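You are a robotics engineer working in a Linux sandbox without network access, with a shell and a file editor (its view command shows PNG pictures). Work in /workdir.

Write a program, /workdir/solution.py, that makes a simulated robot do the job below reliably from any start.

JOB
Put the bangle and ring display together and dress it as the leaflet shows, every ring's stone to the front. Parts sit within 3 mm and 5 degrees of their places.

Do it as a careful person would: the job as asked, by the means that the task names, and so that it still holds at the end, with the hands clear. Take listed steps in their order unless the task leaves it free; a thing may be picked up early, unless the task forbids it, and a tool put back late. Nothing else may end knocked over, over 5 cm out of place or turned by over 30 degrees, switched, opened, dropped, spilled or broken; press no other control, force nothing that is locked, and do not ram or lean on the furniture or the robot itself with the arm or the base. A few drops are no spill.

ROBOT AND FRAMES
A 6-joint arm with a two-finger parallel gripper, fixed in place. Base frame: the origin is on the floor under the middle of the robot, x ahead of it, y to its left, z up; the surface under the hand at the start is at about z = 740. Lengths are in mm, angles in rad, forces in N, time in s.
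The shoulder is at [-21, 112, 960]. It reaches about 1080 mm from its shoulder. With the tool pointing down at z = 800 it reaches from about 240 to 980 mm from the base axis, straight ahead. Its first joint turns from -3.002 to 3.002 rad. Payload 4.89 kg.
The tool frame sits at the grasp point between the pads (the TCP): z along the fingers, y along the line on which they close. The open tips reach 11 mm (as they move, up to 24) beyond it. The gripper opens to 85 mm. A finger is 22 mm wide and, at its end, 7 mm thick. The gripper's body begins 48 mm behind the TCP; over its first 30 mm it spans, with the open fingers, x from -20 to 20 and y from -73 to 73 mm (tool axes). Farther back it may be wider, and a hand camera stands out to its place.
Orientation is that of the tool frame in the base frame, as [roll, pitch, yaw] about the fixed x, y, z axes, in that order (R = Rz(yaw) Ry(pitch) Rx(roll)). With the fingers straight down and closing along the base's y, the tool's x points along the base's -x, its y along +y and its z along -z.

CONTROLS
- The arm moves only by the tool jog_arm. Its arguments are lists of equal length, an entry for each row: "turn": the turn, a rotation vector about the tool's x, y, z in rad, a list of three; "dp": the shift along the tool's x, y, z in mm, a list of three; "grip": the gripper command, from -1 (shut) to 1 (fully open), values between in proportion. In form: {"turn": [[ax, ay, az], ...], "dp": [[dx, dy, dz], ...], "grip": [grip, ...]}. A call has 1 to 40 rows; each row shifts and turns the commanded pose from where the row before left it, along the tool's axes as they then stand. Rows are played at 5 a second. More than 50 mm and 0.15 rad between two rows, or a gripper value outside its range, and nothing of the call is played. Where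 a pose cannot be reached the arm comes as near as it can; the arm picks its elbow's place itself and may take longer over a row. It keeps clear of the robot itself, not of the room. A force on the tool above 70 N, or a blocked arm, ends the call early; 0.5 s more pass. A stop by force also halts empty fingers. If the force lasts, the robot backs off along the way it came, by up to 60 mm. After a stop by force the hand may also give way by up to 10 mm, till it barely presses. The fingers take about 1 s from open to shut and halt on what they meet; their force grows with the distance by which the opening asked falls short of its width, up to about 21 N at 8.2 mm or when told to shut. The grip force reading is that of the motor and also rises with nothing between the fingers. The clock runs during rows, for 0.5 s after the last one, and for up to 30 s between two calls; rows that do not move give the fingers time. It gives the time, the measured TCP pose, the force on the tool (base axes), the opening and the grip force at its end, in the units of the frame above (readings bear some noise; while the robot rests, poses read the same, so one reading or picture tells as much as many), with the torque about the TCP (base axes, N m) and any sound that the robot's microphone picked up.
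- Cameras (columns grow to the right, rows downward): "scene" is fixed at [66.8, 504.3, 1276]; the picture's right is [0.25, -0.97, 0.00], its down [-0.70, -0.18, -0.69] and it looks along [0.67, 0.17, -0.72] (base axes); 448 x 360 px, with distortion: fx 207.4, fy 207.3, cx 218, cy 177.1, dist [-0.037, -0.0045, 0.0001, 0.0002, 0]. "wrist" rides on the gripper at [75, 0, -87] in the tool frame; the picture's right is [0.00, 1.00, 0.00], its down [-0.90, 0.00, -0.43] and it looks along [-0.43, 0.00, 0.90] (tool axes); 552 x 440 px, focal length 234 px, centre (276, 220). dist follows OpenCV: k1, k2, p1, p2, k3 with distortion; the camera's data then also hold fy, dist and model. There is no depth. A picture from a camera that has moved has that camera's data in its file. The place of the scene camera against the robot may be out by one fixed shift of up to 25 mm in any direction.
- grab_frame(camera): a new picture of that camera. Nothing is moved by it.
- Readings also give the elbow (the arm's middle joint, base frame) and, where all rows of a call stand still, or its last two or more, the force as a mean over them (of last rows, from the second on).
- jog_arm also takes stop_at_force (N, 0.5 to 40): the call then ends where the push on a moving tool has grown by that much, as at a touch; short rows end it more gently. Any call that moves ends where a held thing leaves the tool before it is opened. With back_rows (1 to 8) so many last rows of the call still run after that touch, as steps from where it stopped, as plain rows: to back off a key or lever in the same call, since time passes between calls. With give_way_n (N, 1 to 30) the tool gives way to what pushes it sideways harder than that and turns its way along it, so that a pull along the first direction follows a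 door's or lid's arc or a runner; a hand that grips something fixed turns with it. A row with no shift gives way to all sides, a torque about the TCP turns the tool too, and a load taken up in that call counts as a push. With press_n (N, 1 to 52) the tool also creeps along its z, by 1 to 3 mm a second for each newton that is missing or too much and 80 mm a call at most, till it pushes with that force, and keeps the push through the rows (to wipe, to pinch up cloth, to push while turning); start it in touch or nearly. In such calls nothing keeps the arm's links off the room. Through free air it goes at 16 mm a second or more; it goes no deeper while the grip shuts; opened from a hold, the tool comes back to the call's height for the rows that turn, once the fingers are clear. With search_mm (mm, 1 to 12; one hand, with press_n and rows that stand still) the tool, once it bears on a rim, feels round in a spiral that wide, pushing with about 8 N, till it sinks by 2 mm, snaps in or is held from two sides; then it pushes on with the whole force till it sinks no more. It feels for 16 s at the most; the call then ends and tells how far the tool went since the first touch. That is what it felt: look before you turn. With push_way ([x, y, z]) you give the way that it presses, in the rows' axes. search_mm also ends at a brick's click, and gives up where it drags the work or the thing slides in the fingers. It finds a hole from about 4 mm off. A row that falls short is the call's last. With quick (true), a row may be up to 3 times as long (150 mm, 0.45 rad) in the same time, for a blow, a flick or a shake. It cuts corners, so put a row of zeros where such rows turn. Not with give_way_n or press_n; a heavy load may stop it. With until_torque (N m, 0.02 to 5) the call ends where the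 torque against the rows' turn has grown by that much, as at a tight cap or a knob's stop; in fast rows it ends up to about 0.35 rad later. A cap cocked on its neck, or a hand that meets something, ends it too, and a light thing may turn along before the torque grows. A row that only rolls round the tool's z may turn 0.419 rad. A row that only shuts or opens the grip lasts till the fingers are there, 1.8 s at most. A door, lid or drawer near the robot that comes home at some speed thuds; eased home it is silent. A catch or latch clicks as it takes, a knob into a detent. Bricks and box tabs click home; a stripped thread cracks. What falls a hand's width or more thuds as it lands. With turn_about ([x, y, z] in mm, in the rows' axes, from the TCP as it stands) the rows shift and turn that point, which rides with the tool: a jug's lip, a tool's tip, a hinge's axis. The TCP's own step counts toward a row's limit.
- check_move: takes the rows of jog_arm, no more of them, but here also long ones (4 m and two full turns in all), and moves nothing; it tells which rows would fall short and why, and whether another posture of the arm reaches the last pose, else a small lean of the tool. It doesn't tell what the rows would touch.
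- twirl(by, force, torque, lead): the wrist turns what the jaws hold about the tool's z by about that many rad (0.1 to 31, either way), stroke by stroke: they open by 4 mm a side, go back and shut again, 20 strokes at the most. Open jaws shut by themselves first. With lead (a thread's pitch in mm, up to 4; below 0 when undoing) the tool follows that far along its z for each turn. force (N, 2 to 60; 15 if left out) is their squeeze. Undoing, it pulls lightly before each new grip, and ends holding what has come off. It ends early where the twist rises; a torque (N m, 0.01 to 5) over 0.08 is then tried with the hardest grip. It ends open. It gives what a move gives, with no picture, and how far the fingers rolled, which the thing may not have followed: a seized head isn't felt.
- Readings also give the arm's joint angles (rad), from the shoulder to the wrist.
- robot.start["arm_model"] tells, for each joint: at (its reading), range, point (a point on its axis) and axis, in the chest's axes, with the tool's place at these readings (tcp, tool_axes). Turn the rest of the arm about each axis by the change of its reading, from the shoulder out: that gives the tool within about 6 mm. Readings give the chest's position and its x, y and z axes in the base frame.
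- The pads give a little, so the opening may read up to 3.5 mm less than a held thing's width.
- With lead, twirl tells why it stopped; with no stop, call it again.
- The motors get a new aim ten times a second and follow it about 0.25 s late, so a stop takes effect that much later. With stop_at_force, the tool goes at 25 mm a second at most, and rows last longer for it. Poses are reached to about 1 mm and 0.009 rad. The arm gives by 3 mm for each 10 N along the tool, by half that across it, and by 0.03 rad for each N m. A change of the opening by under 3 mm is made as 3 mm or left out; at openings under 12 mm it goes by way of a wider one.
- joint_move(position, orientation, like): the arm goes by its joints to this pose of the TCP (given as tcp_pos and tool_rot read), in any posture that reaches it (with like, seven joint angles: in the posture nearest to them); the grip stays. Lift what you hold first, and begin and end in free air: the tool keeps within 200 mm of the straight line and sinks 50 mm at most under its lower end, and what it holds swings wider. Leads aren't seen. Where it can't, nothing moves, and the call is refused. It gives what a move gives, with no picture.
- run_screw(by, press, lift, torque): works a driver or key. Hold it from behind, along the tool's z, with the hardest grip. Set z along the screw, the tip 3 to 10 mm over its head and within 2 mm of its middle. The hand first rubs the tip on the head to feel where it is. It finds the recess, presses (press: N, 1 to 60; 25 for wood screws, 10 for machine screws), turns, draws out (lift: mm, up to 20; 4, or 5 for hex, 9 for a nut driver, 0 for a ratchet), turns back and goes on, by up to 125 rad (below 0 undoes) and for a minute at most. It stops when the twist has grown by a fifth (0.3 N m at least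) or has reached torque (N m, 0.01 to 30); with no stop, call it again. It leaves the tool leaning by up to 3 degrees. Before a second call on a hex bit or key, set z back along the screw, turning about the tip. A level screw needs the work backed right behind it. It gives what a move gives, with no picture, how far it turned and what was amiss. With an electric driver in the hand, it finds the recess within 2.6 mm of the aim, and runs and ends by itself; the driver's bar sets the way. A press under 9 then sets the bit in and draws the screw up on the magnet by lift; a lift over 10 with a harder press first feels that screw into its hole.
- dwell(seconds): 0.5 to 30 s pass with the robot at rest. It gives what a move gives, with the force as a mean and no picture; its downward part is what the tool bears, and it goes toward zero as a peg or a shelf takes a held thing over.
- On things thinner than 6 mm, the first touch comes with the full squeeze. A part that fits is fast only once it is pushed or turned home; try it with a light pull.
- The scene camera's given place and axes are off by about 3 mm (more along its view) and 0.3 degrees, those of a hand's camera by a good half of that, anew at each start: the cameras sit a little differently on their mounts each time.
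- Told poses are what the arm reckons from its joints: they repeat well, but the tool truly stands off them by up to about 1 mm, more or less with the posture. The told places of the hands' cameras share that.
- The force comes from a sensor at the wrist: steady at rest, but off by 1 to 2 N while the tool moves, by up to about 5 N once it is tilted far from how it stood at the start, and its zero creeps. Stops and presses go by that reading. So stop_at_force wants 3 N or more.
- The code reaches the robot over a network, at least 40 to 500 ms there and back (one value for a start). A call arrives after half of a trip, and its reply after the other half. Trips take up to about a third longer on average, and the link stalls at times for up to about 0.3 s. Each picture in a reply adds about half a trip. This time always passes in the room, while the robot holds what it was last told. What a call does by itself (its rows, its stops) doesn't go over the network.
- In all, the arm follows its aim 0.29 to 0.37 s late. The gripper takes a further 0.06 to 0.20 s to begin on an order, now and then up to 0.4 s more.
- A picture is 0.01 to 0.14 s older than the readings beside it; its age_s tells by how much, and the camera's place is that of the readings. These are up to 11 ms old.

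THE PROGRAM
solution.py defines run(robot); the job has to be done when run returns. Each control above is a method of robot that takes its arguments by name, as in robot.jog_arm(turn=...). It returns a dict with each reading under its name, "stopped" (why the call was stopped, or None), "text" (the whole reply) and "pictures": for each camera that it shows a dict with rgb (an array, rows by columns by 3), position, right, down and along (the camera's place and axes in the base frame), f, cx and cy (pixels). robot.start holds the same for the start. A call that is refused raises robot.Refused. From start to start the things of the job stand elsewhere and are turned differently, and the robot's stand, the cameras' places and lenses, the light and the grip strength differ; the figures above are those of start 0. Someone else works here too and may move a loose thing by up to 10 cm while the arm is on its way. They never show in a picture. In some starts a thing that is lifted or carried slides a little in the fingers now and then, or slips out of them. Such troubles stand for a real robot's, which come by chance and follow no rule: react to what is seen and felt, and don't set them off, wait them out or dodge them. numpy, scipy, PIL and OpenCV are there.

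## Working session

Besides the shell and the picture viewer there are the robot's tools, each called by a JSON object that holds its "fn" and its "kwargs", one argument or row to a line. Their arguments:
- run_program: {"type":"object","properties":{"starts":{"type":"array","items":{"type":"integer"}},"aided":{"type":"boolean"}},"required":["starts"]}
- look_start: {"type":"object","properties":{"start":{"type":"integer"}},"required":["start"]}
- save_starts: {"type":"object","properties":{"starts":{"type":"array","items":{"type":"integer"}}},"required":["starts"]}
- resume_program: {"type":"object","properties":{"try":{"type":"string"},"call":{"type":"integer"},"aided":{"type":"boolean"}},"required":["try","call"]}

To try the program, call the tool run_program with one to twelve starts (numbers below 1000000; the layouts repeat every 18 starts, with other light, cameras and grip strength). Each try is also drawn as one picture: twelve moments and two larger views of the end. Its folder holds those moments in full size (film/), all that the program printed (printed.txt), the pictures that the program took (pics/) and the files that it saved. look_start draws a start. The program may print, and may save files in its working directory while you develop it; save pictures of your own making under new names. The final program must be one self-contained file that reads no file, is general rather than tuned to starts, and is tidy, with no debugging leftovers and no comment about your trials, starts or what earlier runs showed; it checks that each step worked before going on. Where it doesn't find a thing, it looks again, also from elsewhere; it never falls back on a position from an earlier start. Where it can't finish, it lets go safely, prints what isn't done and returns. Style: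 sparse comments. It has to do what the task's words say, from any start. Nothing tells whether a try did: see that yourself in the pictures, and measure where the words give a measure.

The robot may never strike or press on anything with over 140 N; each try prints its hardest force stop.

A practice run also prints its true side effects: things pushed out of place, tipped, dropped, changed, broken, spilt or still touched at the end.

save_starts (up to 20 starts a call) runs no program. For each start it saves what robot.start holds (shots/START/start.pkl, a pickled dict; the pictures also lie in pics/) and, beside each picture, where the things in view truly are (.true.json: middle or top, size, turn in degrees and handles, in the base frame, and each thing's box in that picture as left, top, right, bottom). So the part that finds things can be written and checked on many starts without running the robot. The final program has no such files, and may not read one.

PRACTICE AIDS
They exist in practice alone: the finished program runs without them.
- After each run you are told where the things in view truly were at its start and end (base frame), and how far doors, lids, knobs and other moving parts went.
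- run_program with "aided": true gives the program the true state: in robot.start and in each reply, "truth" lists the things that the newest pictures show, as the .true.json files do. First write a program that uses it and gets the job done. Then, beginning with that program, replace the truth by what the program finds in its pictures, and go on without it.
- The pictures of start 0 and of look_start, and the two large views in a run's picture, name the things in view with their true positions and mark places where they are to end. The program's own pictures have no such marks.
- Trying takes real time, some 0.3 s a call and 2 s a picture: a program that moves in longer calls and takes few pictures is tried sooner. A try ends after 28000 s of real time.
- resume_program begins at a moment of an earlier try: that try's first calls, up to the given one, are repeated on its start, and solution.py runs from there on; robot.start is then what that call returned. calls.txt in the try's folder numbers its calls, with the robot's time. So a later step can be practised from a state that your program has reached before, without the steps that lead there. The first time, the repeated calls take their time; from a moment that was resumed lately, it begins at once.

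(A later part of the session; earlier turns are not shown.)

```bash
cd /workdir && cat src/a_geom.py src/b_parts.py src/c_arm.py
```

```text
"""Builds the bangle and ring display and dresses it as its leaflet shows."""
import copy
import itertools
import re
from contextlib import contextmanager, suppress
from functools import lru_cache

import cv2
import numpy as np
from scipy.spatial.transform import Rotation

TABLE = 740.0
X, Y, Z = np.eye(3)


class Trouble(Exception):
    """A step did not work out."""


# ---------------------------------------------------------------- geometry

def unit(v):
    return np.asarray(v, float) / np.linalg.norm(v)


def pose(p=(0, 0, 0), R=None):
    T = np.eye(4)
    T[:3, 3] = p
    if R is not None:
        T[:3, :3] = R
    return T


def shift(x=0.0, y=0.0, z=0.0):
    return pose((x, y, z))


def spin(axis, degrees):
    return pose(R=cv2.Rodrigues(np.asarray(axis, float) * np.radians(degrees))[0])


def inv(T):
    return pose(-T[:3, :3].T @ T[:3, 3], T[:3, :3].T)


def apply(T, P):
    return np.asarray(P, float) @ T[:3, :3].T + T[:3, 3]


def rotvec(R):
    return Rotation.from_matrix(R[:3, :3]).as_rotvec()


def angle(a, b):
    return np.degrees(np.arccos(np.clip(unit(a) @ unit(b), -1, 1)))


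def apart(A, B):
    return np.linalg.norm(A[:3, 3] - B[:3, 3])


def heading(v):
    return np.degrees(np.arctan2(v[1], v[0]))


def flat(x, y, yaw, z=0.0):
    return shift(x, y, TABLE + z) @ spin(Z, yaw)


def blend(A, B, t):
    turn = Rotation.from_rotvec(t * rotvec(inv(A) @ B)).as_matrix()
    return pose(A[:3, 3] + t * (B[:3, 3] - A[:3, 3]), A[:3, :3] @ turn)


def circle(radius, z, n=32):
    a = np.arange(n) * 2 * np.pi / n
    return np.stack([radius * np.cos(a), radius * np.sin(a), np.full(n, float(z))], 1)


class Box:
    def __init__(self, size, at=None, colour=None, rounding=0.0):
        self.half, self.rounding = np.array(size, float) / 2, rounding
        self.at = np.eye(4) if at is None else at
        self.colour = colour
        bulges = [unit(v) * rounding for v in itertools.product((0, 1), repeat=3) if any(v)] if rounding else [0]
        self.corners = np.array([signs * (self.half - rounding + bulge)
                                 for signs in itertools.product((-1, 1), repeat=3) for bulge in bulges])
        self.reach = np.linalg.norm(self.half)

    def distance(self, P):
        d = np.abs(P) - self.half + self.rounding
        return np.linalg.norm(np.maximum(d, 0), axis=-1) + np.minimum(d.max(-1), 0) - self.rounding

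    def skin(self, step):
        axes = [np.linspace(-h, h, int(np.ceil(2 * h / step)) + 1) for h in self.half]
        P = np.stack(np.meshgrid(*axes), -1).reshape(-1, 3)
        return P[self.distance(P) > -1e-6]


class Dome(Box):
    """Half an egg with these semi-axes, bulging towards -y."""

    def __init__(self, axes, at, colour):
        super().__init__(2 * np.array(axes), at, colour)
        hoops = np.vstack([circle(np.cos(a), -np.sin(a), 20) for a in np.linspace(0, 1.4, 6)])
        self.corners = hoops[:, (0, 2, 1)] * self.half

    def distance(self, P):
        return np.maximum((np.linalg.norm(P / self.half, axis=-1) - 1) * self.half.min(), P[..., 1])

    def skin(self, step):
        return self.corners[::7]


class Round:
    """A cylinder, cone, barrel or tube along z, with radius low at its foot and high at its top, which may be rounded."""

    def __init__(self, low, high, length, at=None, colour=None, bore=0.0, belly=0.0, rounding=0.0):
        self.low, self.high, self.h, self.bore, self.belly = low, high, length / 2, bore, belly
        self.at = np.eye(4) if at is None else at
        self.colour = colour
        levels = np.linspace(-self.h, self.h, 5 if belly else 2)
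        hoops = [(self.radius(z), z) for z in levels]
        if rounding:
            hoops[-1:] = [(high - rounding * (1 - np.cos(a)), self.h - rounding * (1 - np.sin(a)))
                          for a in np.linspace(0, np.pi / 2, 5)]
        self.corners = np.vstack([circle(r, z) for r, z in hoops])
        self.reach = np.hypot(max(low, high) + belly, self.h)

    def radius(self, z):
        t = np.clip(z / self.h, -1, 1)
        return self.low + (self.high - self.low) * (t + 1) / 2 + self.belly * (1 - t * t)

    def distance(self, P):
        r = np.hypot(P[..., 0], P[..., 1])
        side = r - self.radius(P[..., 2])
        if self.bore:
            side = np.maximum(side, self.bore - r)
        end = np.abs(P[..., 2]) - self.h
        outside = np.hypot(np.maximum(side, 0), np.maximum(end, 0))
        return outside + np.minimum(np.maximum(side, end), 0)

    def skin(self, step):
        levels = np.linspace(-self.h, self.h, int(np.ceil(2 * self.h / step)) + 1)
        hoops = [(self.radius(z), z) for z in levels]
        for z in (-self.h, self.h):
            hoops += [(r, z) for r in np.arange(self.bore, self.radius(z), step)]
        return np.vstack([circle(r, z, int(2 * np.pi * r / step) + 3) for r, z in hoops])


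def skin(solids, step):
    return np.vstack([apply(s.at, s.skin(step)) for s in solids])


def placed(solids, T):
    return [(s, T @ s.at) for s in solids]


def moved(solid, T):
    solid = copy.copy(solid)
    solid.at = T @ solid.at
    return solid


def distance(solids, P, far=60.0):
    """Distance of each point from the nearest of the placed solids, capped at far."""
    d = np.full(len(P), far)
    low, high = P.min(0), P.max(0)
    for s, T in solids:
        c = T[:3, 3]
        if np.linalg.norm(np.maximum(np.maximum(low - c, c - high), 0)) < s.reach + far:
            d = np.minimum(d, s.distance((P - c) @ T[:3, :3]))
    return d


# ---------------------------------------------------------------- the hand

def tip(width):
    """How far the finger tips reach beyond the TCP."""
    return float(np.interp(width, (0, 21, 30, 47, 60, 74, 85), (24, 24, 23.4, 21.3, 18.6, 15, 11)))


def link(a, b, depth, thickness):
    """A finger link between two (y, z) points."""
    a, b = np.array([0, *a]), np.array([0, *b])
    along = unit(b - a)
    at = pose((a + b) / 2, np.array([X, np.cross(along, X), along]).T)
    return Box((depth, thickness, np.linalg.norm(b - a) + thickness * 0.7), at)


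@lru_cache(None)
def hand(width):
    y, z = width / 2, tip(width)
    knee = (53 + 0.14 * width, -58 - 0.32 * width)
    finger = [Box((22, 7, 38), shift(0, y + 3.5, z - 19)),
              link((y + 7, z - 19), (y + 24, z - 50), 14, 9),
              link((y + 7, z - 40), (y + 24, z - 51), 27, 12),
              link((y + 8, z - 44), (13, -78), 39, 13),
              link((y + 25, z - 51), knee, 27, 13),
              link((31, -84), knee, 20, 13)]
    mirrored = [Box(2 * s.half, spin(Z, 180) @ s.at) for s in finger]
    return finger + mirrored + [Box((40, 44, 14), shift(z=-55)),
                                Box((40, 76, 20), shift(z=-70)),
                                Round(39, 39, 88, shift(z=-126)),
                                Box((26, 40, 44), shift(-46, 0, -97)),
                                Box((44, 14, 14), shift(54, 0, -109) @ spin(Y, -25.5)),
                                Box((28, 40, 26), shift(80, 0, -97) @ spin(Y, -25.5))]


SHUT_TIPS = skin(hand(0)[0:7:6], 5)
OPEN_PADS = [Box((22, 1.2, 26), shift(0, y, -2), 'black') for y in (-43.1, 43.1)]


@lru_cache(None)
def hand_skin(width):
    """Points on the hand, and the room that each should be given."""
    solids = hand(width)
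    room = [0, 1, 2, 2, 3, 3] * 2 + [2, 3, 4, 5, 5, 6]
    points = [skin([s], 6 + 1.5 * r) for s, r in zip(solids, room)]
    return np.vstack(points), np.concatenate([np.full(len(p), r) for p, r in zip(points, room)])


# ---------------------------------------------------------------- the kit
# Board axes: x along the row of pins, y towards the socket, so the front is -y.

BOARD_TOP, PIN_HEIGHT, PIN_Y, SOCKET_Y = 30.0, 13.0, -48.0, 50.0
PIN_X = (-112.0, -56.0, 0.0, 56.0, 112.0)
POST_BODY, TENON, BLOCK, BAR_HALF, BAR_RADIUS = 120.0, 22.0, 46.0, 128.0, 22.0
BANGLE_RADIUS, BANGLE_BORE, BANGLE_WIDTH = 37.0, 32.5, 15.0
CONE_RADIUS, CONE_FOOT, CONE_LOW, CONE_HIGH = 15.4, 16.5, 13.0, 3.0
RING_RADIUS, RING_BORE, RING_HEIGHT = 11.5, 9.0, 9.0
CONE_HEIGHTS = {'short': 52.0, 'medium': 68.0, 'tall': 84.0}

# What the leaflet shows, in its order: places along the bar, and the pins from the left.
BANGLE_STEPS = ({'gilt': -54.0, 'red': 54.0}, {'green': -97.0, 'blue': 97.0})
CONE_ROW = ('short', 'medium', 'tall', 'medium', 'short')
RING_STEPS = (('orange', 'blue'), ('purple',), ('green', 'pink'))
RING_ROW = sum(RING_STEPS, ())


@lru_cache(None)
def shape(kind, variant=None):
    if kind == 'board':
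        pins = [Round(2.5, 2.5, PIN_HEIGHT, shift(x, PIN_Y, BOARD_TOP + PIN_HEIGHT / 2)) for x in PIN_X]
        return [Box((300, 170, BOARD_TOP), shift(z=BOARD_TOP / 2), 'wood', 1.5)] + pins
    if kind == 'post':
        tenons = [Box((16, 16, TENON), shift(z=s * (POST_BODY + TENON) / 2), 'beech', 1.0) for s in (-1, 1)]
        return [Box((28, 28, POST_BODY), None, 'wood', 1.5)] + tenons
    if kind == 'bar':
        arm = BAR_HALF - BLOCK / 2
        arms = [Round(BAR_RADIUS, BAR_RADIUS, arm, spin(Y, turn) @ shift(z=BAR_HALF - arm / 2), 'cream', rounding=7.0)
                for turn in (-90, 90)]
        return [Box((BLOCK,) * 3, None, 'wood', 2.5)] + arms
    if kind == 'bangle':
        return [Round(35.6, 35.6, BANGLE_WIDTH, None, variant + ' glossy', BANGLE_BORE, 1.7)]
    if kind == 'cone':
        h = CONE_HEIGHTS[variant] - 1
        return [Round(CONE_RADIUS, CONE_RADIUS, CONE_FOOT, shift(z=CONE_FOOT / 2), 'wood'),
                Round(CONE_LOW, CONE_HIGH, h - CONE_FOOT, shift(z=(h + CONE_FOOT) / 2), 'cream')]
    if kind == 'ring':
        facets = [Box((13.5, 3, 0.1), shift(0, -12.5, z), 'silver shiny') for z in (-4.3, 4.3)]
        return [Round(11.1, 11.1, RING_HEIGHT, None, variant + ' shiny', RING_BORE, 0.7),
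                Box((13.5, 3, 8.6), shift(y=-12.5)), Dome((5.7, 5, 3.8), shift(y=-14), variant + ' glossy')] + facets
    if kind == 'leaflet':
        return [Box((423, 2, 303), spin(X, -29.6) @ shift(0, 1, 151.5), 'paper'),
                Box((423, 165, 2), shift(0, 82.5, 1))]
    raise ValueError(kind)


class Part:
    def __init__(self, kind, variant=None, T=None, pin=None):
        self.kind, self.variant, self.T, self.pin = kind, variant, T, pin
        self.shape = shape(kind, variant)
        self.mounted = False
        self.last = None

    def __str__(self):
        return f'{self.variant} {self.kind}' if self.variant else self.kind

    def solids(self, T=None):
        return placed(self.shape, self.T if T is None else T)

    @property
    def skin(self):
        return part_skin(self.kind, self.variant)


@lru_cache(None)
def part_skin(kind, variant):
    return skin(shape(kind, variant), 5 if kind in ('ring', 'cone') else 8)


@lru_cache(None)
def symmetries(kind):
    """The turns that leave a part looking the same."""
    yaws = {'post': 90, 'bar': 180, 'bangle': 15, 'cone': 15}.get(kind, 360)
    flips = (0, 180) if kind in ('post', 'bangle', 'ring') else (0,)
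    return [spin(Y, flip) @ spin(Z, yaw) for flip in flips for yaw in range(0, 360, yaws)]


def most_like(T, place, kind):
    """Of the poses that a part of this kind can have at a place, the one turned most like T."""
    return max((place @ S for S in symmetries(kind)), key=lambda P: np.sum(P[:3, :3] * T[:3, :3]))


def home(part):
    """Where a part belongs, in the board's frame."""
    bar = shift(0, SOCKET_Y, BOARD_TOP + POST_BODY + BLOCK / 2)
    if part.kind == 'post':
        return shift(0, SOCKET_Y, BOARD_TOP + POST_BODY / 2)
    if part.kind == 'bar':
        return bar
    if part.kind == 'bangle':
        return on_bar({**BANGLE_STEPS[0], **BANGLE_STEPS[1]}[part.variant])
    if part.kind == 'cone':
        return shift(PIN_X[part.pin], PIN_Y, BOARD_TOP)
    return on_cone(part.pin)


def on_cone(pin):
    """A ring seated on the cone of this pin, in the board's frame."""
    rise = (CONE_HEIGHTS[CONE_ROW[pin]] - CONE_FOOT) * (CONE_LOW - RING_BORE) / (CONE_LOW - CONE_HIGH)
    return shift(PIN_X[pin], PIN_Y, BOARD_TOP + CONE_FOOT + rise + RING_HEIGHT / 2 - 1.2)


def on_bar(x):
    """A bangle hanging from the bar, in the board's frame."""
    return shift(x, SOCKET_Y, BOARD_TOP + POST_BODY + BLOCK / 2 + BAR_RADIUS - BANGLE_BORE) @ spin(Y, 90)


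def upset(part):
    """Whether this is a cone on its side or a ring on its edge."""
    return part.kind in ('cone', 'ring') and abs(part.T[2, 2]) < 0.7


def on_edge(part):
    return part.kind == 'ring' and upset(part)


def near(part, T, tolerance):
    """Whether the part stands at T, to within tolerance at every point."""
    P = np.array([(0, 0, 0), (0, 0, 37.0)]) if part.kind in ('bangle', 'cone') else part.skin
    return np.linalg.norm(apply(part.T, P) - apply(T, P), axis=1).max() < tolerance


# ---------------------------------------------------------------- the arm

class Linkage:
    """Kinematics of the six joints, elbow up and wrist unflipped."""

    def __init__(self, start):
        model = start['arm_model']
        self.joints = [i for i, (low, high) in enumerate(model['range']) if high > low]
        self.low, self.high = np.array(model['range'])[self.joints].T
        P, axes = (np.array(model[key])[self.joints] for key in ('point', 'axis'))
        self.base = P[0] + start['chest position']
        self.upper, self.fore = (np.linalg.norm(np.cross(P[i + 1] - P[i], axes[1])) for i in (1, 2))
        self.side = (P[4] - P[0]) @ axes[1]
        self.wrist = abs((P[5] - P[3]) @ axes[4])
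        self.length = abs((model['tcp'] - P[4]) @ axes[5])

    def chain(self, q):
        e = np.array([np.cos(q[0]), np.sin(q[0]), 0])
        n = np.array([-e[1], e[0], 0])
        elbow = self.base + self.upper * (e * np.sin(q[1]) + Z * np.cos(q[1]))
        knuckle = elbow + self.fore * (e * np.sin(q[1] + q[2]) + Z * np.cos(q[1] + q[2]))
        rise = q[3] - q[1] - q[2]
        u = e * np.cos(rise) + Z * np.sin(rise)
        z = (e * np.sin(rise) - Z * np.cos(rise)) * np.sin(q[4]) + n * np.cos(q[4])
        return n, u, z, elbow, knuckle, knuckle + self.side * n + self.wrist * u

    def forward(self, q):
        _, u, z, _, _, wrist = self.chain(q)
        x = -u * np.cos(q[5]) - np.cross(z, u) * np.sin(q[5])
        return pose(wrist + self.length * z, np.array([x, np.cross(z, x), z]).T)

    def inverse(self, T, spare=0.06):
        x, z = T[:3, 0], T[:3, 2]
        w = T[:3, 3] - self.length * z - self.base
        r = np.hypot(w[0], w[1])
        if r < self.side + 40:
            return None
        pan = np.arctan2(w[1], w[0]) - np.arcsin(self.side / r)
        e = np.array([np.cos(pan), np.sin(pan), 0])
        n = np.array([-e[1], e[0], 0])
        if abs(z @ n) > 0.95:
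            return None
        u = unit(np.cross(z, n))
        a, b = (w - self.wrist * u) @ e, (w - self.wrist * u)[2]
        c = (a * a + b * b - self.upper ** 2 - self.fore ** 2) / (2 * self.upper * self.fore)
        if abs(c) > 1 or u @ e < -0.3:
            return None
        elbow = np.arccos(c)
        lift = np.arctan2(a, b) - np.arctan2(self.fore * np.sin(elbow), self.upper + self.fore * c)
        q = np.array([pan, lift, elbow, lift + elbow + np.arctan2(u[2], u @ e), np.arccos(z @ n),
                      np.arctan2(-x @ np.cross(z, u), -x @ u)])
        return q if np.all((q > self.low + spare) & (q < self.high - spare)) else None

    @staticmethod
    def mast_room(q):
        """How much farther the upper arm may lean back before it meets the mast behind the robot."""
        return q[1] - np.interp(q[0], (-2.1, -1.7, 0.1, 0.5, 0.9, 1.2, 1.5, 1.8, 2.1, 2.4),
                                (0.4, -0.6, -0.6, -0.34, -0.26, -0.23, -0.14, -0.05, 0.07, 0.3))

    def spheres(self, q):
        """Centres and radii that cover the upper arm and forearm, and the wrist."""
        n, u, z, elbow, knuckle, wrist = self.chain(q)

        def string(*runs):
            P = [np.linspace(a, b, count) for a, b, count, _ in runs]
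            return np.vstack(P), np.concatenate([np.full(count, r) for _, _, count, r in runs])

        corner = knuckle + self.side * n
        inner = string((self.base - 150 * Z, self.base + 20 * Z, 4, 75),
                       (self.base + 138 * n, elbow + 138 * n, 11, 62),
                       (elbow - 20 * n, elbow + 138 * n, 4, 62))
        forearm = string((elbow, knuckle, 13, 46))
        outer = string((knuckle - 25 * n, corner, 6, 47), (corner - 25 * u, wrist, 5, 47),
                       (wrist - 25 * z, wrist + 70 * z, 4, 44))
        return inner, forearm, outer


class Arm:
    """Moves the robot and keeps its latest readings."""

    def __init__(self, robot):
        self.robot = robot
        self.links = Linkage(robot.start)
        self.read(robot.start)
        self.aim, self.trail, self.grip = self.T, [], 1.0
        self.mount = inv(self.T) @ camera_pose(robot.start['pictures']['wrist'])

    def read(self, reply):
        self.reply = reply
        self.T = pose(reply['tcp_pos'], Rotation.from_euler('xyz', reply['tool_rot']).as_matrix())
        self.q = np.array(reply['joint angles'])[self.links.joints]
        self.width = reply['width']
        self.force = np.array(reply['force'])
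        return reply['stopped']

    def rows(self, poses):
        steps = [inv(a) @ b for a, b in zip([self.aim] + poses, poses)]
        return {'turn': [rotvec(s).tolist() for s in steps], 'dp': [s[:3, 3].tolist() for s in steps],
                'grip': [self.grip] * len(steps)}

    def follow(self, poses, **options):
        """Plays one row for each pose; returns why it stopped, or None."""
        for i in range(0, len(poses), 40):
            chunk = poses[i:i + 40]
            stopped = self.read(self.robot.jog_arm(**self.rows(chunk), **options))
            if not stopped and 'out of reach' in self.reply['text']:
                stopped = 'a pose is out of reach'
            self.aim = self.T if stopped or 'press_n' in options else chunk[-1]
            if stopped:
                return stopped
        if np.linalg.norm(self.force) < 8:
            self.aim = blend(self.aim, self.T, 0.15 if apart(self.aim, self.T) < 4 else 1.0)
        return None

    def refused(self, path):
        """The first posture of a joint path that the robot's own body rules out, or None."""
        shares = np.linspace(0, 1, 36 // (len(path) - 1) + 1)[1:]
        postures = [a + (b - a) * t for a, b in zip(path, path[1:]) for t in shares]
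        if any(self.links.mast_room(q) < 0.1 or q[2] > 2.4 for q in postures):
            with suppress(self.robot.Refused):
                reply = self.robot.check_move(**self.rows([self.links.forward(q) for q in postures]))
                row = re.search(r'fall short: row (\d+)', reply['text'])
                return postures[int(row.group(1)) - 1] if row else None
        return None

    def line(self, T, step=25.0, rest=1, **options):
        D = inv(self.aim) @ T
        n = int(max(np.linalg.norm(D[:3, 3]) / step, np.linalg.norm(rotvec(D)) / 0.1)) + 1
        return self.follow([blend(self.aim, T, (i + 1) / n) for i in range(n)] + [T] * rest, **options)

    def run_path(self, path, T):
        """Follows a joint path that ends at the pose T, easing in and out of each corner."""
        poses = []
        for a, b in zip(path, path[1:]):
            probe = [self.links.forward(a + (b - a) * t) for t in np.linspace(0, 1, 13)]
            steps = [inv(A) @ B for A, B in zip(probe, probe[1:])]
            rate = max(max(np.linalg.norm(s[:3, 3]) / 44, np.linalg.norm(rotvec(s)) / 0.13) for s in steps)
            n = int(12 * rate) + 3
            speed = np.minimum(np.minimum(np.arange(1, n + 1), np.arange(n, 0, -1)), 2.0)
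            poses += [self.links.forward(a + (b - a) * t) for t in np.cumsum(speed) / speed.sum()]
        self.trail = [self.aim] + poses
        return self.follow(poses[:-1] + [T, T])

    def retrace(self):
        """After a stop, goes a little way back along the path last run."""
        reached = np.argmin([apart(T, self.T) + 150 * np.linalg.norm(rotvec(inv(T) @ self.T)) for T in self.trail])
        for T in self.trail[:max(reached, 1)][:-4:-1]:
            self.line(T)

    def jaws(self, opening):
        self.grip = float(np.clip(opening / 42.5 - 1, -1, 1))
        return self.follow([self.aim] * 2)


# ---------------------------------------------------------------- room and routes

class Room:
    """What stands where, and how much room that leaves the arm."""

    def __init__(self, links):
        self.links = links
        self.parts = []
        self.ground = None
        self.barred, self.walls = [], []
        self.fixed = placed([Box((390, 380, 200))], shift(-5, 0, links.base[2] - 260))

    def solids(self, without=()):
        return self.fixed + [s for p in self.parts if p not in without and p.T is not None for s in p.solids()]

    @staticmethod
    def unlike(a, b):
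        return np.linalg.norm((a - b) * (1, 1, 1, 0.4, 0.4, 0.2))

    def bar(self, q, now):
        """Rules out the postures round q, but not the present one."""
        self.barred.append((q, min(0.25, 0.8 * self.unlike(q, now))))

    def allows(self, q, spare=0.0):
        return (q is not None and self.links.mast_room(q) > spare
                and all(self.unlike(q, centre) > radius for centre, radius in self.barred))

    def mark_ground(self):
        """Notes the stretch of table that the kit covers."""
        P = np.vstack([apply(T, s.corners) for p in self.parts if p.T is not None for s, T in p.solids()])
        self.ground = cv2.convexHull(P[:, :2].astype(np.float32))

    def on_ground(self, points):
        return all(cv2.pointPolygonTest(self.ground, (float(x), float(y)), True) > -40 for x, y, _ in points)

    def stray(self, points):
        """How far the points lie outside the space between the robot and the kit."""
        if self.ground is None:
            return 0.0
        around = circle(300, 0, 8)[:, None, :2] + self.links.base[:2]
        fence = cv2.convexHull(np.vstack([self.ground, around]).astype(np.float32))
        return max(0.0, *(-cv2.pointPolygonTest(fence, (float(p[0]), float(p[1])), True) for p in points))

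    def gap(self, T, width, solids, load=None, q=None):
        """Least clearance of arm, hand and load at the tool pose T: from things, and from the table."""
        q = self.links.inverse(T) if q is None else q
        if q is None:
            return -99.0, -99.0
        points, room = hand_skin(int(round(width)))
        P = apply(T, points)
        things, table = (distance(solids, P) - room).min(), (P[:, 2] - room).min() - TABLE
        if load is not None:
            L = apply(T, load)
            things = min(things, distance(solids, L).min())
            P = np.vstack([P[::5], L[::3]])
        else:
            P = P[::5]
        inner, forearm, outer = self.links.spheres(q)
        C, r = (np.concatenate(v) for v in zip(inner, forearm, outer))
        things = min(things, (distance(solids, C[4:], 130.0) - r[4:]).min() - 4)
        table = min(table, (C[4:, 2] - r[4:]).min() - TABLE - 12)
        for W in self.walls:
            things = min(things, W[:3, 3] @ W[:3, 0] - max((P @ W[:3, 0]).max(), (C @ W[:3, 0] + r).max()) - 10)
        for A, spare, (B, radii) in ((P, 12, inner), (P, 8, forearm), (outer[0], 60, inner)):
            things = min(things, (np.linalg.norm(A[:, None] - B, axis=2) - radii).min() - spare)
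        return things, table

    def raised(self, q, height):
        """A posture higher by height, drawn in or pushed out as far as its reach asks."""
        T = shift(z=height) @ self.links.forward(q)
        inward = unit((self.links.base - T[:3, 3]) * (1, 1, 0))
        for pull in sorted(range(-220, 240, 20), key=abs):
            r = self.links.inverse(pose(inward * pull) @ T, 0.0)
            if self.allows(r, 0.08) and r[2] > min(q[2], 0.45) and abs(r[5] - q[5]) < 1.5:
                return r
        return q


class Route:
    """A joint path with room to spare that keeps well above the table between its ends, where it can."""

    MARGIN = 22.0

    def __init__(self, room, start, goal, width, load):
        self.room, self.links, self.solids = room, room.links, room.solids()
        self.start, self.goal, self.width, self.load = start, goal, width, load
        self.ends = [self.gaps(q) for q in (start, goal)]
        self.height, self.known = 0.0, {}

    def gaps(self, q):
        T = self.links.forward(q)
        things, table = self.room.gap(T, self.width, self.solids, self.load, q)
        if self.load is not None:
            table = min(table, apply(T, self.load)[:, 2].min() - TABLE)
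        return T[:3, 3], things, table

    def free(self, q):
        """Whether a posture has room enough; close to the ends it needs little more than they have."""
        point, things, table = self.gaps(q)
        room = min(self.MARGIN, *(0.7 * min(*gaps, self.MARGIN) - 1.5 + 0.12 * np.linalg.norm(point - end)
                                  for end, *gaps in self.ends))
        rise = min(self.height, *(above - 30 + 0.8 * np.linalg.norm((point - end)[:2]) for end, _, above in self.ends))
        return things >= room and table >= max(room, rise) and self.room.allows(q)

    def passable(self, a, b):
        key = a.tobytes() + b.tobytes()
            turn = np.abs(b - a)
            n = int((apart(self.links.forward(a), self.links.forward(b)) + 130 * turn[3:].sum() + 150 * turn[:3].sum()) / 22) + 2
            self.known[key] = all(self.free(a + (b - a) * i / n) for i in sorted(range(1, n), key=lambda i: i % 4))

    def arch(self, a, b):
        """A path from a to b that goes straight, or up, across and down."""
        for level in TABLE + np.array([0, 80, 130, 170, 220, 290, 360]):
            rises = [(q, level - self.links.forward(q)[2, 3]) for q in (a, b)]
            path = [a, *(self.room.raised(q, rise) for q, rise in rises if rise > 0), b]
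            if all(self.passable(*leg) for leg in zip(path, path[1:])):
                return path
        return None

    def exits(self, q):
        """The posture q, and roomy ones that can be reached straight from it."""
        random, T, found = np.random.default_rng(len(self.room.barred)), self.links.forward(q), []
        for size in np.tile((0.5, 1.0, 1.5), 30):
            step = random.normal(0, 45, 3) + (0, 0, 50) - T[:3, 2] * random.uniform(0, 90)
            r = self.links.inverse(pose(size * step) @ T @ spin(unit(random.normal(size=3)), size * random.uniform(0, 20)))
            if r is not None and abs(r[5] - q[5]) < 1.5 and len(found) < 16 and self.free(r) and self.passable(q, r):
                found.append(r)
        return [q] + sorted(found, key=lambda r: 20 * self.room.unlike(q, r) - min(self.gaps(r)[1:]))[:7]

    def detour(self):
        pairs = itertools.product(enumerate(self.exits(self.start)), enumerate(self.exits(self.goal)))
        for (_, a), (_, b) in sorted(pairs, key=lambda pair: pair[0][0] + pair[1][0]):
            path = self.arch(a, b)
            if path:
                return [self.start, *path, self.goal]
        return None

    def find(self):
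        for height in (95.0, 0.0):
            self.height, self.known = height, {}
            path = self.arch(self.start, self.goal) or self.detour()
            if path:
                return [q for q, before in zip(path[:-1], [None] + path) if q is not before and q is not self.goal] + [self.goal]
        return None
```

```bash
cd /workdir && cat src/d_vision.py src/e_find.py
```

```text
# ---------------------------------------------------------------- pictures

# Hue and its half range in the plane of (log R/G, log B/G), and the strengths where a colour begins and is sure.
COLOURS = {'wood': (-33, 22, 0.08, 0.17), 'beech': (-75, 32, 0.12, 0.22), 'gilt': (-72, 20, 0.2, 0.42),
           'red': (-8, 16, 0.35, 0.65), 'green': (-152, 35, 0.06, 0.3), 'blue': (120, 30, 0.08, 0.35),
           'orange': (-41, 20, 0.15, 0.55), 'purple': (66, 27, 0.07, 0.3), 'pink': (14, 27, 0.07, 0.22),
           'cream': (-62, 30, 0.04, 0.085)}


def ramp(v, low, high):
    return np.clip((v - low) / (high - low), 0, 1)


def sample(image, uv):
    rows = uv.reshape(-1, 1, 2).astype(np.float32)
    parts = [cv2.remap(image, rows[i:i + 30000], None, cv2.INTER_LINEAR, borderMode=cv2.BORDER_CONSTANT)
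             for i in range(0, len(rows), 30000)]
    return np.concatenate(parts).reshape(uv.shape[:-1] + image.shape[2:])


def camera_pose(picture):
    axes = Rotation.from_matrix(np.array([picture[k] for k in ('right', 'down', 'along')]).T)
    return pose(picture['position'], axes.as_matrix())


def table_grey(pictures):
    """The commonest near-neutral colour, which is the table's."""
    rgb = np.vstack([cv2.blur(p['rgb'], (5, 5))[::4, ::4].reshape(-1, 3) for p in pictures]) + 4.0
    rgb = rgb[(rgb[:, 1] > 0.6 * np.percentile(rgb[:, 1], 60)) & (rgb.max(1) < 250)]
    tint = np.log(rgb[:, [0, 2]] / rgb[:, [1]])
    centre = np.zeros(2)
    for radius in (0.2, 0.12, 0.08, 0.05, 0.04):
        near = np.linalg.norm(tint - centre, axis=1) < radius
        if near.any():
            centre, grey = np.median(tint[near], axis=0), np.median(rgb[near, 1])
    return grey * np.exp([centre[0], 0, centre[1]])


class View:
    """One picture with its camera; the hand is masked out of the wrist camera's."""

    def __init__(self, picture, grey, tool=None, width=None):
        self.f, self.centre = picture['f'], np.array([picture['cx'], picture['cy']])
        self.K = np.array([[self.f, 0, self.centre[0]], [0, self.f, self.centre[1]], [0, 0, 1]])
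        self.picture, rgb = picture, picture['rgb']
        if picture.get('dist') is not None:
            lens = self.K.copy()
            lens[1, 1] = picture.get('fy', self.f)
            rgb = cv2.undistort(rgb, lens, np.array(picture['dist'], float), None, self.K)
        self.rgb = rgb.astype(np.float32)
        self.told = self.camera = camera_pose(picture)
        self.tool, self.width = tool, width
        level = np.log((cv2.GaussianBlur(self.rgb, (0, 0), 0.6) + 4) / grey.astype(np.float32))
        a, b = level[..., 0] - level[..., 1], level[..., 2] - level[..., 1]
        self.light, self.strength, self.hue = level.mean(2), np.hypot(a, b), np.degrees(np.arctan2(b, a))
        self.maps = {}
        self.open = np.zeros(rgb.shape[:2], np.float32)
        self.open[2:-2, 2:-2] = 1
        if tool is not None:
            self.open *= 1 - self.cover(placed(hand(int(round(width)))[:-2], tool), 3)

    def pixels(self, Q):
        return Q[..., :2] / np.maximum(Q[..., 2:], 1.0) * self.f + self.centre

    def project(self, P):
        Q = apply(inv(self.camera), P)
        return np.where(Q[..., 2:] > 20, self.pixels(Q), -99.0)

    def on_level(self, uv, z):
        uv = np.asarray(uv, float)
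        rays = np.concatenate([(uv - self.centre) / self.f, np.ones(uv.shape[:-1] + (1,))], -1) @ self.camera[:3, :3].T
        return self.camera[:3, 3] + rays * (z - self.camera[2, 3]) / np.minimum(rays[..., 2:], -1e-3)

    def nearness(self):
        """A weight for each pixel that falls off with the distance of the table it shows."""
        rows, columns = self.open.shape
        table = self.on_level(np.stack(np.meshgrid(np.linspace(0, columns, 24), np.linspace(0, rows, 24)), -1), TABLE)
        far = np.linalg.norm(table - self.camera[:3, 3], axis=2)
        return cv2.resize(((300 / np.maximum(far, 200)) ** 2 * (far < 1800)).astype(np.float32), (columns, rows))

    def cover(self, solids, grow=0):
        mask = np.zeros(self.rgb.shape[:2], np.uint8)
        for s, T in solids:
            Q = apply(inv(self.camera) @ T, s.corners)
            if Q[:, 2].min() < 10:
                Q = apply(inv(self.camera) @ T, s.skin(s.reach / 8))
                Q = Q[Q[:, 2] > 10]
            if len(Q) > 2:
                cv2.fillConvexPoly(mask, cv2.convexHull(np.round(self.pixels(Q)).astype(np.int32)), 1)
        return cv2.dilate(mask, np.ones((2 * grow + 1,) * 2, np.uint8))

    def masking(self, solids):
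        view = copy.copy(self)
        view.open = self.open * (1 - self.cover(solids, 3))
        return view

    def colour(self, name):
        """How surely each pixel shows the named material."""
        if name not in self.maps:
            light, strength = self.light, self.strength
            if name == 'black':
                sure = ramp(-light, 0.35, 0.7)
            elif name == 'paper':
                sure = ramp(light, 0.15, 0.33) * ramp(-strength, -0.3, -0.18)
            elif name.startswith('silver'):
                sure = ramp(light, 0.1, 0.35) * ramp(-strength, -0.2, -0.1)
            elif name == 'bare':
                sure = ramp(-np.abs(light + 0.15), -0.6, -0.45) * ramp(-strength, -0.16, -0.1)
            elif name == 'print':
                busy = cv2.GaussianBlur(np.abs(light - cv2.GaussianBlur(light, (0, 0), 1.5)).clip(0, 0.1), (0, 0), 5)
                sure = ramp(busy, 0.012, 0.03) * ramp(cv2.GaussianBlur(self.colour('paper'), (0, 0), 4), 0.1, 0.4)
            else:
                plain = name.split()[0]
                hue, spread, low, high = COLOURS[plain]
                off = np.abs((self.hue - hue + 180) % 360 - 180)
                sure = ramp(-off, -spread, -0.6 * spread) * ramp(strength, low, high)
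                if name != plain:
                    pale = ramp(-off, -1.3 * spread, -0.8 * spread) * ramp(strength, 0.06, 0.2)
                    beside = cv2.dilate(ramp(sure, 0.3, 0.7), np.ones((5, 5)))
                    sure = np.maximum(sure, beside * np.maximum(pale * ramp(light, -0.3, 0.0), ramp(light, 0.35, 0.6)))
                elif name == 'wood':
                    sure *= ramp(-light, -0.4, -0.2) * ramp(-strength, -0.9, -0.65)
                elif name == 'beech':
                    sure *= ramp(light, -0.45, -0.15)
                elif name == 'cream':
                    shaded = ramp(-off, -19, -13) * ramp(strength, 0.08, 0.12) * ramp(light, -1.4, -1.0)
                    glaring = np.maximum(ramp(light, 0.35, 0.5), ramp(self.rgb.min(2), 225, 245))
                    sure = np.max([sure * ramp(light, -0.55, -0.3), shaded, glaring], axis=0) * ramp(-strength, -0.28, -0.22)
            self.maps[name] = sure.astype(np.float32)
        return self.maps[name]


# ---------------------------------------------------------------- fitting shapes to pictures

def rim(view, points, C, spacing=2.5):
    """Points in the picture along the outline of a convex cloud, with their outward normals."""
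    Q = apply(C, points)
    ahead, behind = Q[Q[:, 2] > 15][:, None], Q[Q[:, 2] <= 15][None]
    cuts = ahead + (behind - ahead) * (ahead[..., 2:] - 15) / (ahead[..., 2:] - behind[..., 2:])
    Q = np.vstack([ahead[:, 0], cuts.reshape(-1, 3)])
    if len(Q) < 3:
        return np.zeros((0, 3)), np.zeros((0, 2))
    uv = view.pixels(Q)
    a = cv2.convexHull(uv.astype(np.float32), returnPoints=False)[:, 0]
    b = np.roll(a, -1)
    edge = uv[b] - uv[a]
    length = np.linalg.norm(edge, axis=1) + 1e-9
    ends = np.cumsum(length)
    at = np.linspace(0, ends[-1], max(int(ends[-1] / spacing), 12), endpoint=False) + 1e-6
    i = np.searchsorted(ends, at).clip(0, len(ends) - 1)
    t = (1 - (ends[i] - at) / length[i])[:, None]
    inside = np.flatnonzero(np.all(np.abs(uv[a[i]] + t * edge[i] - view.centre) < view.centre - 4, axis=1))
    inside = inside[::len(inside) // 260 + 1]
    i, t = i[inside], t[inside]
    first, second = Q[a[i]], Q[b[i]]
    t = t * first[:, 2:] / (t * first[:, 2:] + (1 - t) * second[:, 2:])
    normal = edge[i][:, ::-1] * (1, -1) / length[i, None]
    normal *= np.sign(np.sum(normal * (uv[a[i]] - uv.mean(0)), axis=1))[:, None]
    return apply(inv(C), first + t * (second - first)), normal


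def mouth(view, tube, C):
    """The edges round a bore: a ring's bore is lined with metal, a bangle's shows what lies behind it."""
    hoops = sorted((apply(tube.at, circle(tube.bore, z)) for z in (-tube.h, tube.h)),
                   key=lambda hoop: np.linalg.norm(apply(C, hoop.mean(0))))
    for own, other in (hoops,) if tube.bore == RING_BORE else (hoops, hoops[::-1]):
        P, N = rim(view, own, C)
        fence = view.pixels(apply(C, other)).astype(np.float32)
        keep = np.array([tube.bore == RING_BORE or cv2.pointPolygonTest(fence, tuple(uv), False) >= 0
                         for uv in view.pixels(apply(C, P))], bool)
        yield P[keep], -N[keep]


def outline(view, solids, C, others=()):
    """Visible outline points of a shape whose pose in the camera's frame is C, solid by solid."""
    found = []
    for s in solids:
        if s.colour is None:
            continue
        P, N = rim(view, apply(s.at, s.corners), C)
        if len(P) == 0:
            continue
        if getattr(s, 'bore', 0):
            for H, M in mouth(view, s, C):
                P, N = np.vstack([P, H]), np.vstack([N, M])
        uv = view.pixels(apply(C, P))
        keep = sample(view.open, uv) > 0.99
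        P, N = P[keep], N[keep]
        if len(P):
            W = apply(view.camera @ C, P)
            towards = view.camera[:3, 3] - W
            towards /= np.linalg.norm(towards, axis=1)[:, None]
            steps = np.cumsum(np.linspace(1.0, 12.0, 36))
            rays = (W[:, None] + towards[:, None] * steps[:, None]).reshape(-1, 3)
            near = placed([o for o in solids if o is not s], view.camera @ C) + list(others)
            clear = distance(near, rays, 1.0).reshape(len(P), -1).min(1) > -0.25
            if s.colour in ('wood', 'cream'):
                alike = view.cover([(o, T) for o, T in near if o.colour == s.colour])
                clear &= sample(alike, uv[keep] + 2.5 * N) == 0
            if clear.any():
                found.append((s, P[clear], N[clear]))
    return found


def edges(view, colour, uv, normal, radius):
    """How far along each normal the material ends, and how clearly."""
    t = np.arange(-radius - 3, radius + 3.01, 0.5)
    at = uv[:, None] + normal[:, None] * t[:, None]
    along = normal[:, None, ::-1] * (0.7, -0.7)
    one, other = sample(view.rgb, at + along), sample(view.rgb, at - along)
    rgb = (one + other) / 2
    sure = sample(view.colour(colour), at)
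    n = len(t) - 12
    inner = sum(sure[:, k:k + n] for k in (1, 2, 3, 4)) / 4
    outer = sum(sure[:, k:k + n] for k in (8, 9, 10, 11)) / 4
    step = np.linalg.norm(rgb[:, 2:] - rgb[:, :-2], axis=2)
    middle = step[:, 5:5 + n]
    peak = (middle >= step[:, 4:4 + n]) & (middle >= step[:, 6:6 + n])
    clarity = np.maximum(inner - outer, 0) + 0.1 * inner
    if colour.endswith('shiny'):
        # Glints hide the colour, so any crisp edge that runs the right way counts.
        clarity = np.maximum(clarity, 0.6 * ramp(middle - np.linalg.norm(one - other, axis=2)[:, 6:-6], 2, 10))
    merit = peak * clarity * np.sqrt(middle) * np.exp(-0.5 * (t[6:-6] / (radius + 0.5)) ** 2)
    row, best = np.arange(len(uv)), merit.argmax(1)
    left, top, right = (step[row, best + k] for k in (4, 5, 6))
    fine = np.clip(0.25 * (right - left) / np.maximum(2 * top - left - right, 1e-6), -0.25, 0.25)
    return t[6 + best] + fine, np.minimum(1.6 * clarity[row, best], 1) * ramp(top, 2, 10) * (merit[row, best] > 0)


def solve(sightings, spread, radii, others=()):
    """Finds the parameters x that lay the outlines of sightings(x) on their edges.

    sightings(x) lists (view, solids, pose in the camera's frame); spread is the prior on x.
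    """
    spread = np.array(spread, float)
    free = np.flatnonzero(spread)
    x = np.zeros(len(spread))
    for radius in radii:
        marks = []
        for i, (view, solids, C) in enumerate(sightings(x)):
            for s, P, N in outline(view, solids, C, others):
                uv = view.pixels(apply(C, P))
                offset, weight = edges(view, s.colour, uv, N, radius)
                marks.append((i, P, N, np.sum(uv * N, axis=1) + offset, weight))
        if not marks:
            break
        weight = np.concatenate([m[4] for m in marks])

        def misses(x):
            seen = sightings(x)
            return np.concatenate([np.sum(seen[i][0].pixels(apply(seen[i][2], P)) * N, axis=1) - goal
                                   for i, P, N, goal, _ in marks])

        r = misses(x)
        J = np.stack([(misses(x + 0.01 * np.eye(len(x))[k]) - r) / 0.01 for k in free], 1)
        dx = np.zeros(len(free))
        for scale in (radius, radius / 2, radius / 4, radius / 4):
            w = weight / (1 + ((r + J @ dx) / max(scale, 0.6)) ** 2) ** 2
            prior = 1 / spread[free] ** 2
            dx = -np.linalg.solve(J.T @ (J * w[:, None]) + np.diag(prior), J.T @ (w * r) + prior * x[free])
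        x[free] += dx
    return x


def nudge(x):
    """The pose for three shifts in mm and three turns in degrees."""
    return pose(x[:3], cv2.Rodrigues(np.radians(x[3:6]))[0])


ON_TABLE = (30, 30, 0, 0, 0, 25)


def refine(solids, T, views, spread=ON_TABLE, frame=None, radii=(6, 4, 3, 2, 2), others=()):
    """The pose near T that fits the views best.

    It moves along and about the axes of frame, as freely as spread says: six sizes, or rows of likely nudges.
    """
    frame = pose(T[:3, 3]) if frame is None else frame
    rest = inv(frame) @ T
    eyes = [inv(v.camera) @ frame for v in views]
    ways = np.array(spread if np.ndim(spread) == 2 else np.diag(spread), float)
    sizes = np.linalg.norm(ways, axis=1)
    ways /= np.maximum(sizes, 1e-9)[:, None]

    def sightings(x):
        there = nudge(x @ ways) @ rest
        return [(v, solids, eye @ there) for v, eye in zip(views, eyes)]

    return frame @ nudge(solve(sightings, sizes, radii, others) @ ways) @ rest


def ballots(solids, T, views, others, slack):
    """For each visible solid: its material, how well each outline point lies on an edge, and what ways it pins down."""
    for view in views:
        C = inv(view.camera) @ T
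        for s, P, N in outline(view, solids, C, others):
            uv = view.pixels(apply(C, P))
            offset, weight = edges(view, s.colour, uv, N, 2)
            normals = np.c_[N, np.sum(N * (view.centre - uv), axis=1) / view.f] @ C[:3, :3]
            yield s.colour, weight * ramp(-np.abs(offset), -slack - 0.6, -slack + 0.4), normals


def support(solids, T, views, others=(), slack=1.2):
    """The share of the visible outline that lies on a fitting edge, and the number of points judged."""
    votes = {}
    for colour, vote, _ in ballots(solids, T, views, others, slack):
        votes.setdefault(colour, []).append(vote)
    if not votes:
        return 0.0, 0
    votes = [np.concatenate(v) for v in votes.values()]
    mean = np.average([np.log(v.mean() + 0.04) for v in votes], weights=[len(v) ** 0.5 for v in votes])
    return float(np.exp(mean) - 0.04), sum(map(len, votes))


def anchored(solids, T, views, others=(), slack=1.5):
    """The share of fitting outline along the shape's x or along its y, whichever is less."""
    fitting, judged = np.zeros(2), np.full(2, 4.0)
    for _, vote, normals in ballots(solids, T, views, others, slack):
        fitting += vote @ normals[:, :2] ** 2
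        judged += (normals[:, :2] ** 2).sum(0)
    return (fitting / judged).min()


# ---------------------------------------------------------------- finding things

def resting(kind, variant, fallen=False):
    """The ways a part can lie on a level top, each with the range of yaws to try."""
    if not fallen:
        return [{'board': (np.eye(4), 180), 'post': (shift(z=14) @ spin(X, 90), 180), 'bar': (shift(z=23), 180),
                 'bangle': (shift(z=7.5), 0), 'cone': (np.eye(4), 0), 'ring': (shift(z=4.5), 360)}[kind]]
    if kind == 'cone':
        droop = np.degrees(np.arctan2(CONE_RADIUS - CONE_HIGH, CONE_HEIGHTS[variant] - CONE_FOOT))
        lying = shift(z=CONE_RADIUS) @ spin(X, 90) @ shift(z=-CONE_FOOT / 2)
        return [(lying, 360), (shift(0, -8, 0) @ spin(X, droop) @ shift(0, 8, 0) @ lying, 360)]
    if kind == 'bangle':
        return [(shift(z=BANGLE_RADIUS) @ spin(X, 90), 180)]
    if kind == 'ring':
        return [(shift(z=RING_RADIUS) @ spin(X, 90) @ spin(Z, 50), 360)]
    return []


class Chart:
    """Colour evidence from several views, on grids over the level top round centre; the x of each bound points off it."""

    def __init__(self, views, centre, half, cell, hidden=(), bounds=()):
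        self.views, self.centre, self.cell = views, centre, cell
        steps = np.arange(-half, half + 1, cell)
        self.xy = np.stack(np.meshgrid(centre[0] + steps, centre[1] + steps), -1)
        self.weights = [v.nearness() * v.open * (1 - v.cover(hidden, 2)) for v in views]
        self.layers, self.outside = {}, np.zeros(self.xy.shape[:2], bool)
        for B in bounds:
            self.outside |= (self.xy - B[:2, 3]) @ B[:2, 0] > 0

    def layer(self, colour, z):
        if (colour, z) not in self.layers:
            plane = np.array([[self.cell, 0, self.xy[0, 0, 0]], [0, self.cell, self.xy[0, 0, 1]], [0, 0, z], [0, 0, 1]])
            total = np.zeros(self.xy.shape)
            for view, weight in zip(self.views, self.weights):
                sure = view.colour(colour) * (1 - view.colour('wood') if self.centre[2] > TABLE + 15 else 1)
                total += cv2.warpPerspective(cv2.merge([sure * weight, weight]), view.K @ inv(view.camera)[:3] @ plane,
                                             self.xy.shape[:2], flags=cv2.INTER_LINEAR | cv2.WARP_INVERSE_MAP)
            self.layers[colour, z] = total[..., 0] / (total[..., 1] + 0.05)
        return self.layers[colour, z]

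    def bare(self, solids):
        """The distance of each cell from all but bare table and these solids."""
        cells = np.concatenate([self.xy, np.full(self.xy.shape[:2] + (1,), TABLE + 10)], 2)
        under = distance(solids, cells.reshape(-1, 3)).reshape(cells.shape[:2]) < 30
        empty = (((self.layer('bare', TABLE) > 0.6) | under) & ~self.outside).astype(np.uint8)
        return cv2.distanceTransform(empty, cv2.DIST_L2, 3) * self.cell

    def cells(self, points):
        return (points[:, :2] - self.xy[0, 0]) / self.cell

    def spots(self, solids, rest, yaws, count):
        """Likely poses of a shape that lies like rest, best first, each with its score."""
        points = apply(rest, skin(solids, 6))
        radius = np.linalg.norm(points[:, :2], axis=1).max()
        steps = np.arange(-int((radius + 16) / self.cell), int((radius + 16) / self.cell) + 1) * self.cell
        grid = np.stack(np.meshgrid(steps, steps), -1).reshape(-1, 2)
        colours = {s.colour.split()[0] for s in solids if s.colour} - {'silver'}
        slices = []
        for colour in colours:
            own = placed([s for s in solids if s.colour and s.colour.startswith(colour)], rest)
            heights = np.concatenate([apply(T, s.corners)[:, 2] for s, T in own])
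            shares = (0.75,) if np.ptp(heights) < 33 else (0.2, 0.5, 0.75)
            for share in shares:
                z = round(heights.min() + share * np.ptp(heights))
                d = distance(own, np.c_[grid, np.full(len(grid), z)]).reshape(len(steps), -1)
                inside, halo = ramp(-d, -self.cell * 0.7, 0), (d > 4.5) & (d < 14)
                if inside.any():
                    slices.append((self.layer(colour, z), (inside / inside.sum() - halo / halo.sum()).astype(np.float32),
                                   1 / len(shares) / len(colours)))
        angles = np.linspace(0, yaws, max(1, int(np.radians(yaws) * radius / 7)), endpoint=False)
        middle = (len(steps) // 2,) * 2
        best, turn = np.full(self.xy.shape[:2], -1.0), np.zeros(self.xy.shape[:2])
        for yaw in angles:
            M = cv2.getRotationMatrix2D(middle, -yaw, 1)
            score = sum(w * cv2.filter2D(layer, -1, cv2.warpAffine(kernel, M, kernel.shape), borderType=cv2.BORDER_CONSTANT)
                        for layer, kernel, w in slices)
            turn[score > best] = yaw
            best = np.maximum(best, score)
        best[self.outside], found = -1, []
        for _ in range(count):
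            i = np.unravel_index(best.argmax(), best.shape)
            if best[i] < 0.08:
                break
            found.append((float(best[i]), shift(*self.xy[i]) @ spin(Z, turn[i]) @ rest))
            best[np.linalg.norm(self.xy - self.xy[i], axis=2) < 22] = -1
        return found


def filling(part, views, point, known):
    """Poses near a point, at any slant, in which the part lies over most of its own colours."""
    random, marks, found = np.random.default_rng(0), [], []
    middle = part.skin.mean(0)
    size = np.linalg.norm(part.skin - middle, axis=1).max()
    for colour in sorted({s.colour for s in part.shape if s.colour} - {'silver shiny'}):
        points = skin([s for s in part.shape if s.colour == colour], 4) - middle
        alike = [(s, T) for s, T in known if s.colour and s.colour.split()[0] == colour.split()[0]]
        maps = [v.colour(colour) * v.open * (1 - 0.6 * v.cover(alike, 1)) for v in views]
        marks.append((random.permutation(points)[:32], maps))
    for _ in range(4):
        turns, at = Rotation.from_quat(random.normal(size=(1200, 4))), point + random.normal(0, 8 + size / 3, (1200, 3))
        for spread in (0.4, 0.3, 0.2, 0.14, 0.1, 0.06, 0.04, 0.0):
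            clouds = [at[:, None] + points @ turns.inv().as_matrix() for points, _ in marks]
            score = (np.concatenate(clouds, 1)[..., 2].min(1) - TABLE).clip(None, 0) / 20
            for cloud, (_, maps) in zip(clouds, marks):
                score += np.mean([sample(cv2.GaussianBlur(sure, (0, 0), 0.8 + spread * size / 5), v.project(cloud)).mean(1)
                                  for v, sure in zip(views, maps)], axis=0)
            best = np.repeat(np.argsort(-score)[:40], 30)
            turns = Rotation.from_rotvec(random.normal(0, spread, (1200, 3))) * turns[best]
            at = at[best] + random.normal(0, spread * size / 2, (1200, 3))
        T = pose(at[0], turns[0].as_matrix()) @ pose(-middle)
        axis, period = {'post': (Z, 90), 'bar': (X, 90), 'ring': (Z, 360)}.get(part.kind, (Z, 1))
        found += [T @ spin(axis, roll) for roll in range(0, period, 15)]
    return found


def nearest_views(views, point, count=4):
    """The closest views that have the point in sight."""
    seeing = [v for v in views if sample(v.open, v.project(point[None]))[0] > 0.5]
    return sorted(seeing, key=lambda v: np.linalg.norm(v.camera[:3, 3] - point))[:count]


def find_leaflet(views):
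    """Tries each long side of the printed white patch in each view as the leaflet's lower edge."""
    solids, trials, patches = shape('leaflet'), [], []
    for view in views:
        printed = view.colour('print') * view.open
        white = ((view.colour('paper') * view.open > 0.5) & (cv2.dilate(printed, np.ones((15, 15))) > 0.7)).astype(np.uint8)
        count, labels = cv2.connectedComponents(cv2.morphologyEx(white, cv2.MORPH_CLOSE, np.ones((3, 3))))
        hulls = [cv2.convexHull(cv2.findNonZero((labels == i).astype(np.uint8)))
                 for i in np.argsort(np.bincount(labels.ravel())[1:])[-4:] + 1]
        hull = max(hulls, key=cv2.contourArea, default=None)
        if hull is None or cv2.contourArea(hull) < 1500:
            continue
        patches.append((view, cv2.fillConvexPoly(np.zeros_like(white), hull, 1)[::3, ::3] * view.open[::3, ::3]))
        corners = view.on_level(cv2.approxPolyDP(hull, 2.5, True)[:, 0], TABLE)
        for a, b in zip(corners, np.roll(corners, -1, 0)):
            if 60 < np.linalg.norm(b - a) < 460:
                along = unit(a - b)
                trials += [flat(*middle[:2], heading(along)) for middle in (a - 211 * along, b + 211 * along)]

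    def overlap(T):
        faces = [(v.cover(placed(solids[:1], T))[::3, ::3] * v.open[::3, ::3], patch) for v, patch in patches]
        return np.mean([(face * patch).sum() / np.maximum(face, patch).sum() for face, patch in faces])

    fits = [refine(solids, T, views, radii=(12, 9, 6, 4, 2)) for T in sorted(trials, key=overlap)[-3:]]
    best = max(fits, key=lambda T: overlap(T) + support(solids, T, views, slack=2.0)[0], default=None)
    return best if best is not None and min(overlap(best), support(solids, best, views, slack=2.0)[0]) > 0.45 else None


def steps_across(views, frame, value):
    """Distances along the frame's x, and the mean step of a picture value across the line on the table at each."""
    reach, along = np.meshgrid(np.arange(80, 950, 5.0), np.arange(-600, 601, 15.0))
    points, total, count = apply(frame, np.stack([reach, along, 0 * reach], -1)), 0, 15
    for view in views:
        uv = view.project(points)
        seen, level = sample(view.open, uv) > 0.99, sample(value(view), uv)
        seen = seen[:, 4:] & seen[:, :-4]
        total, count = total + ((level[:, 4:] - level[:, :-4]).clip(-0.3, 0.3) * seen).sum(0), count + seen.sum(0)
    return reach[0, 2:-2], total / count


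def find_front(views, centre, robot):
    """A frame just inside the table's front edge, its x pointing off the table."""
    front = heading(robot - centre)
    for yaws, value in ((np.arange(-70, 71, 4), lambda v: -v.colour('bare')), (np.arange(-4, 4.1, 0.5), lambda v: v.strength)):
        front = max(front + yaws, key=lambda yaw: steps_across(views, flat(*centre[:2], yaw), value)[1].max())
    reach, step = steps_across(views, flat(*centre[:2], front), lambda v: v.strength)
    log(' front', front, reach[step.argmax()], round(step.max(), 2))
    return flat(*centre[:2], front) @ shift(reach[step.argmax()] - 12 if step.max() > 0.1 else reach[-1])


def find_walls(views, things, centre, front, robot):
    """Frames just before the walls that the table stands against, each x pointing into its wall."""
    views, walls = [view.masking(things) for view in views], []
    corners = np.vstack([robot] + [apply(T, s.corners) for s, T in things])
    for turn in (90, 180, 270):
        frame = flat(*centre[:2], heading(front[:3, 0]) + turn)
        reach, step = steps_across(views, frame, lambda v: v.light)
        step *= reach > apply(inv(frame), corners)[:, 0].max() - 20
        log(' wall', turn, reach[step.argmax()], round(step.max(), 2))
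        if step.max() > 0.11:
            walls.append(frame @ shift(reach[step.argmax()] - 25))
    return walls


def misfit(part, T, views):
    """A penalty for taking the cone at T to be of this size, if another size covers its cream better."""
    if part.kind != 'cone':
        return 0.0
    fills = {size: sum(((v.colour('cream') - 0.35) * v.open * v.cover(placed(shape('cone', size)[1:], T))).sum() for v in views)
             for size in CONE_HEIGHTS}
    return min(3 * (1 - fills[part.variant] / max(*fills.values(), 1)), 0.6)
```

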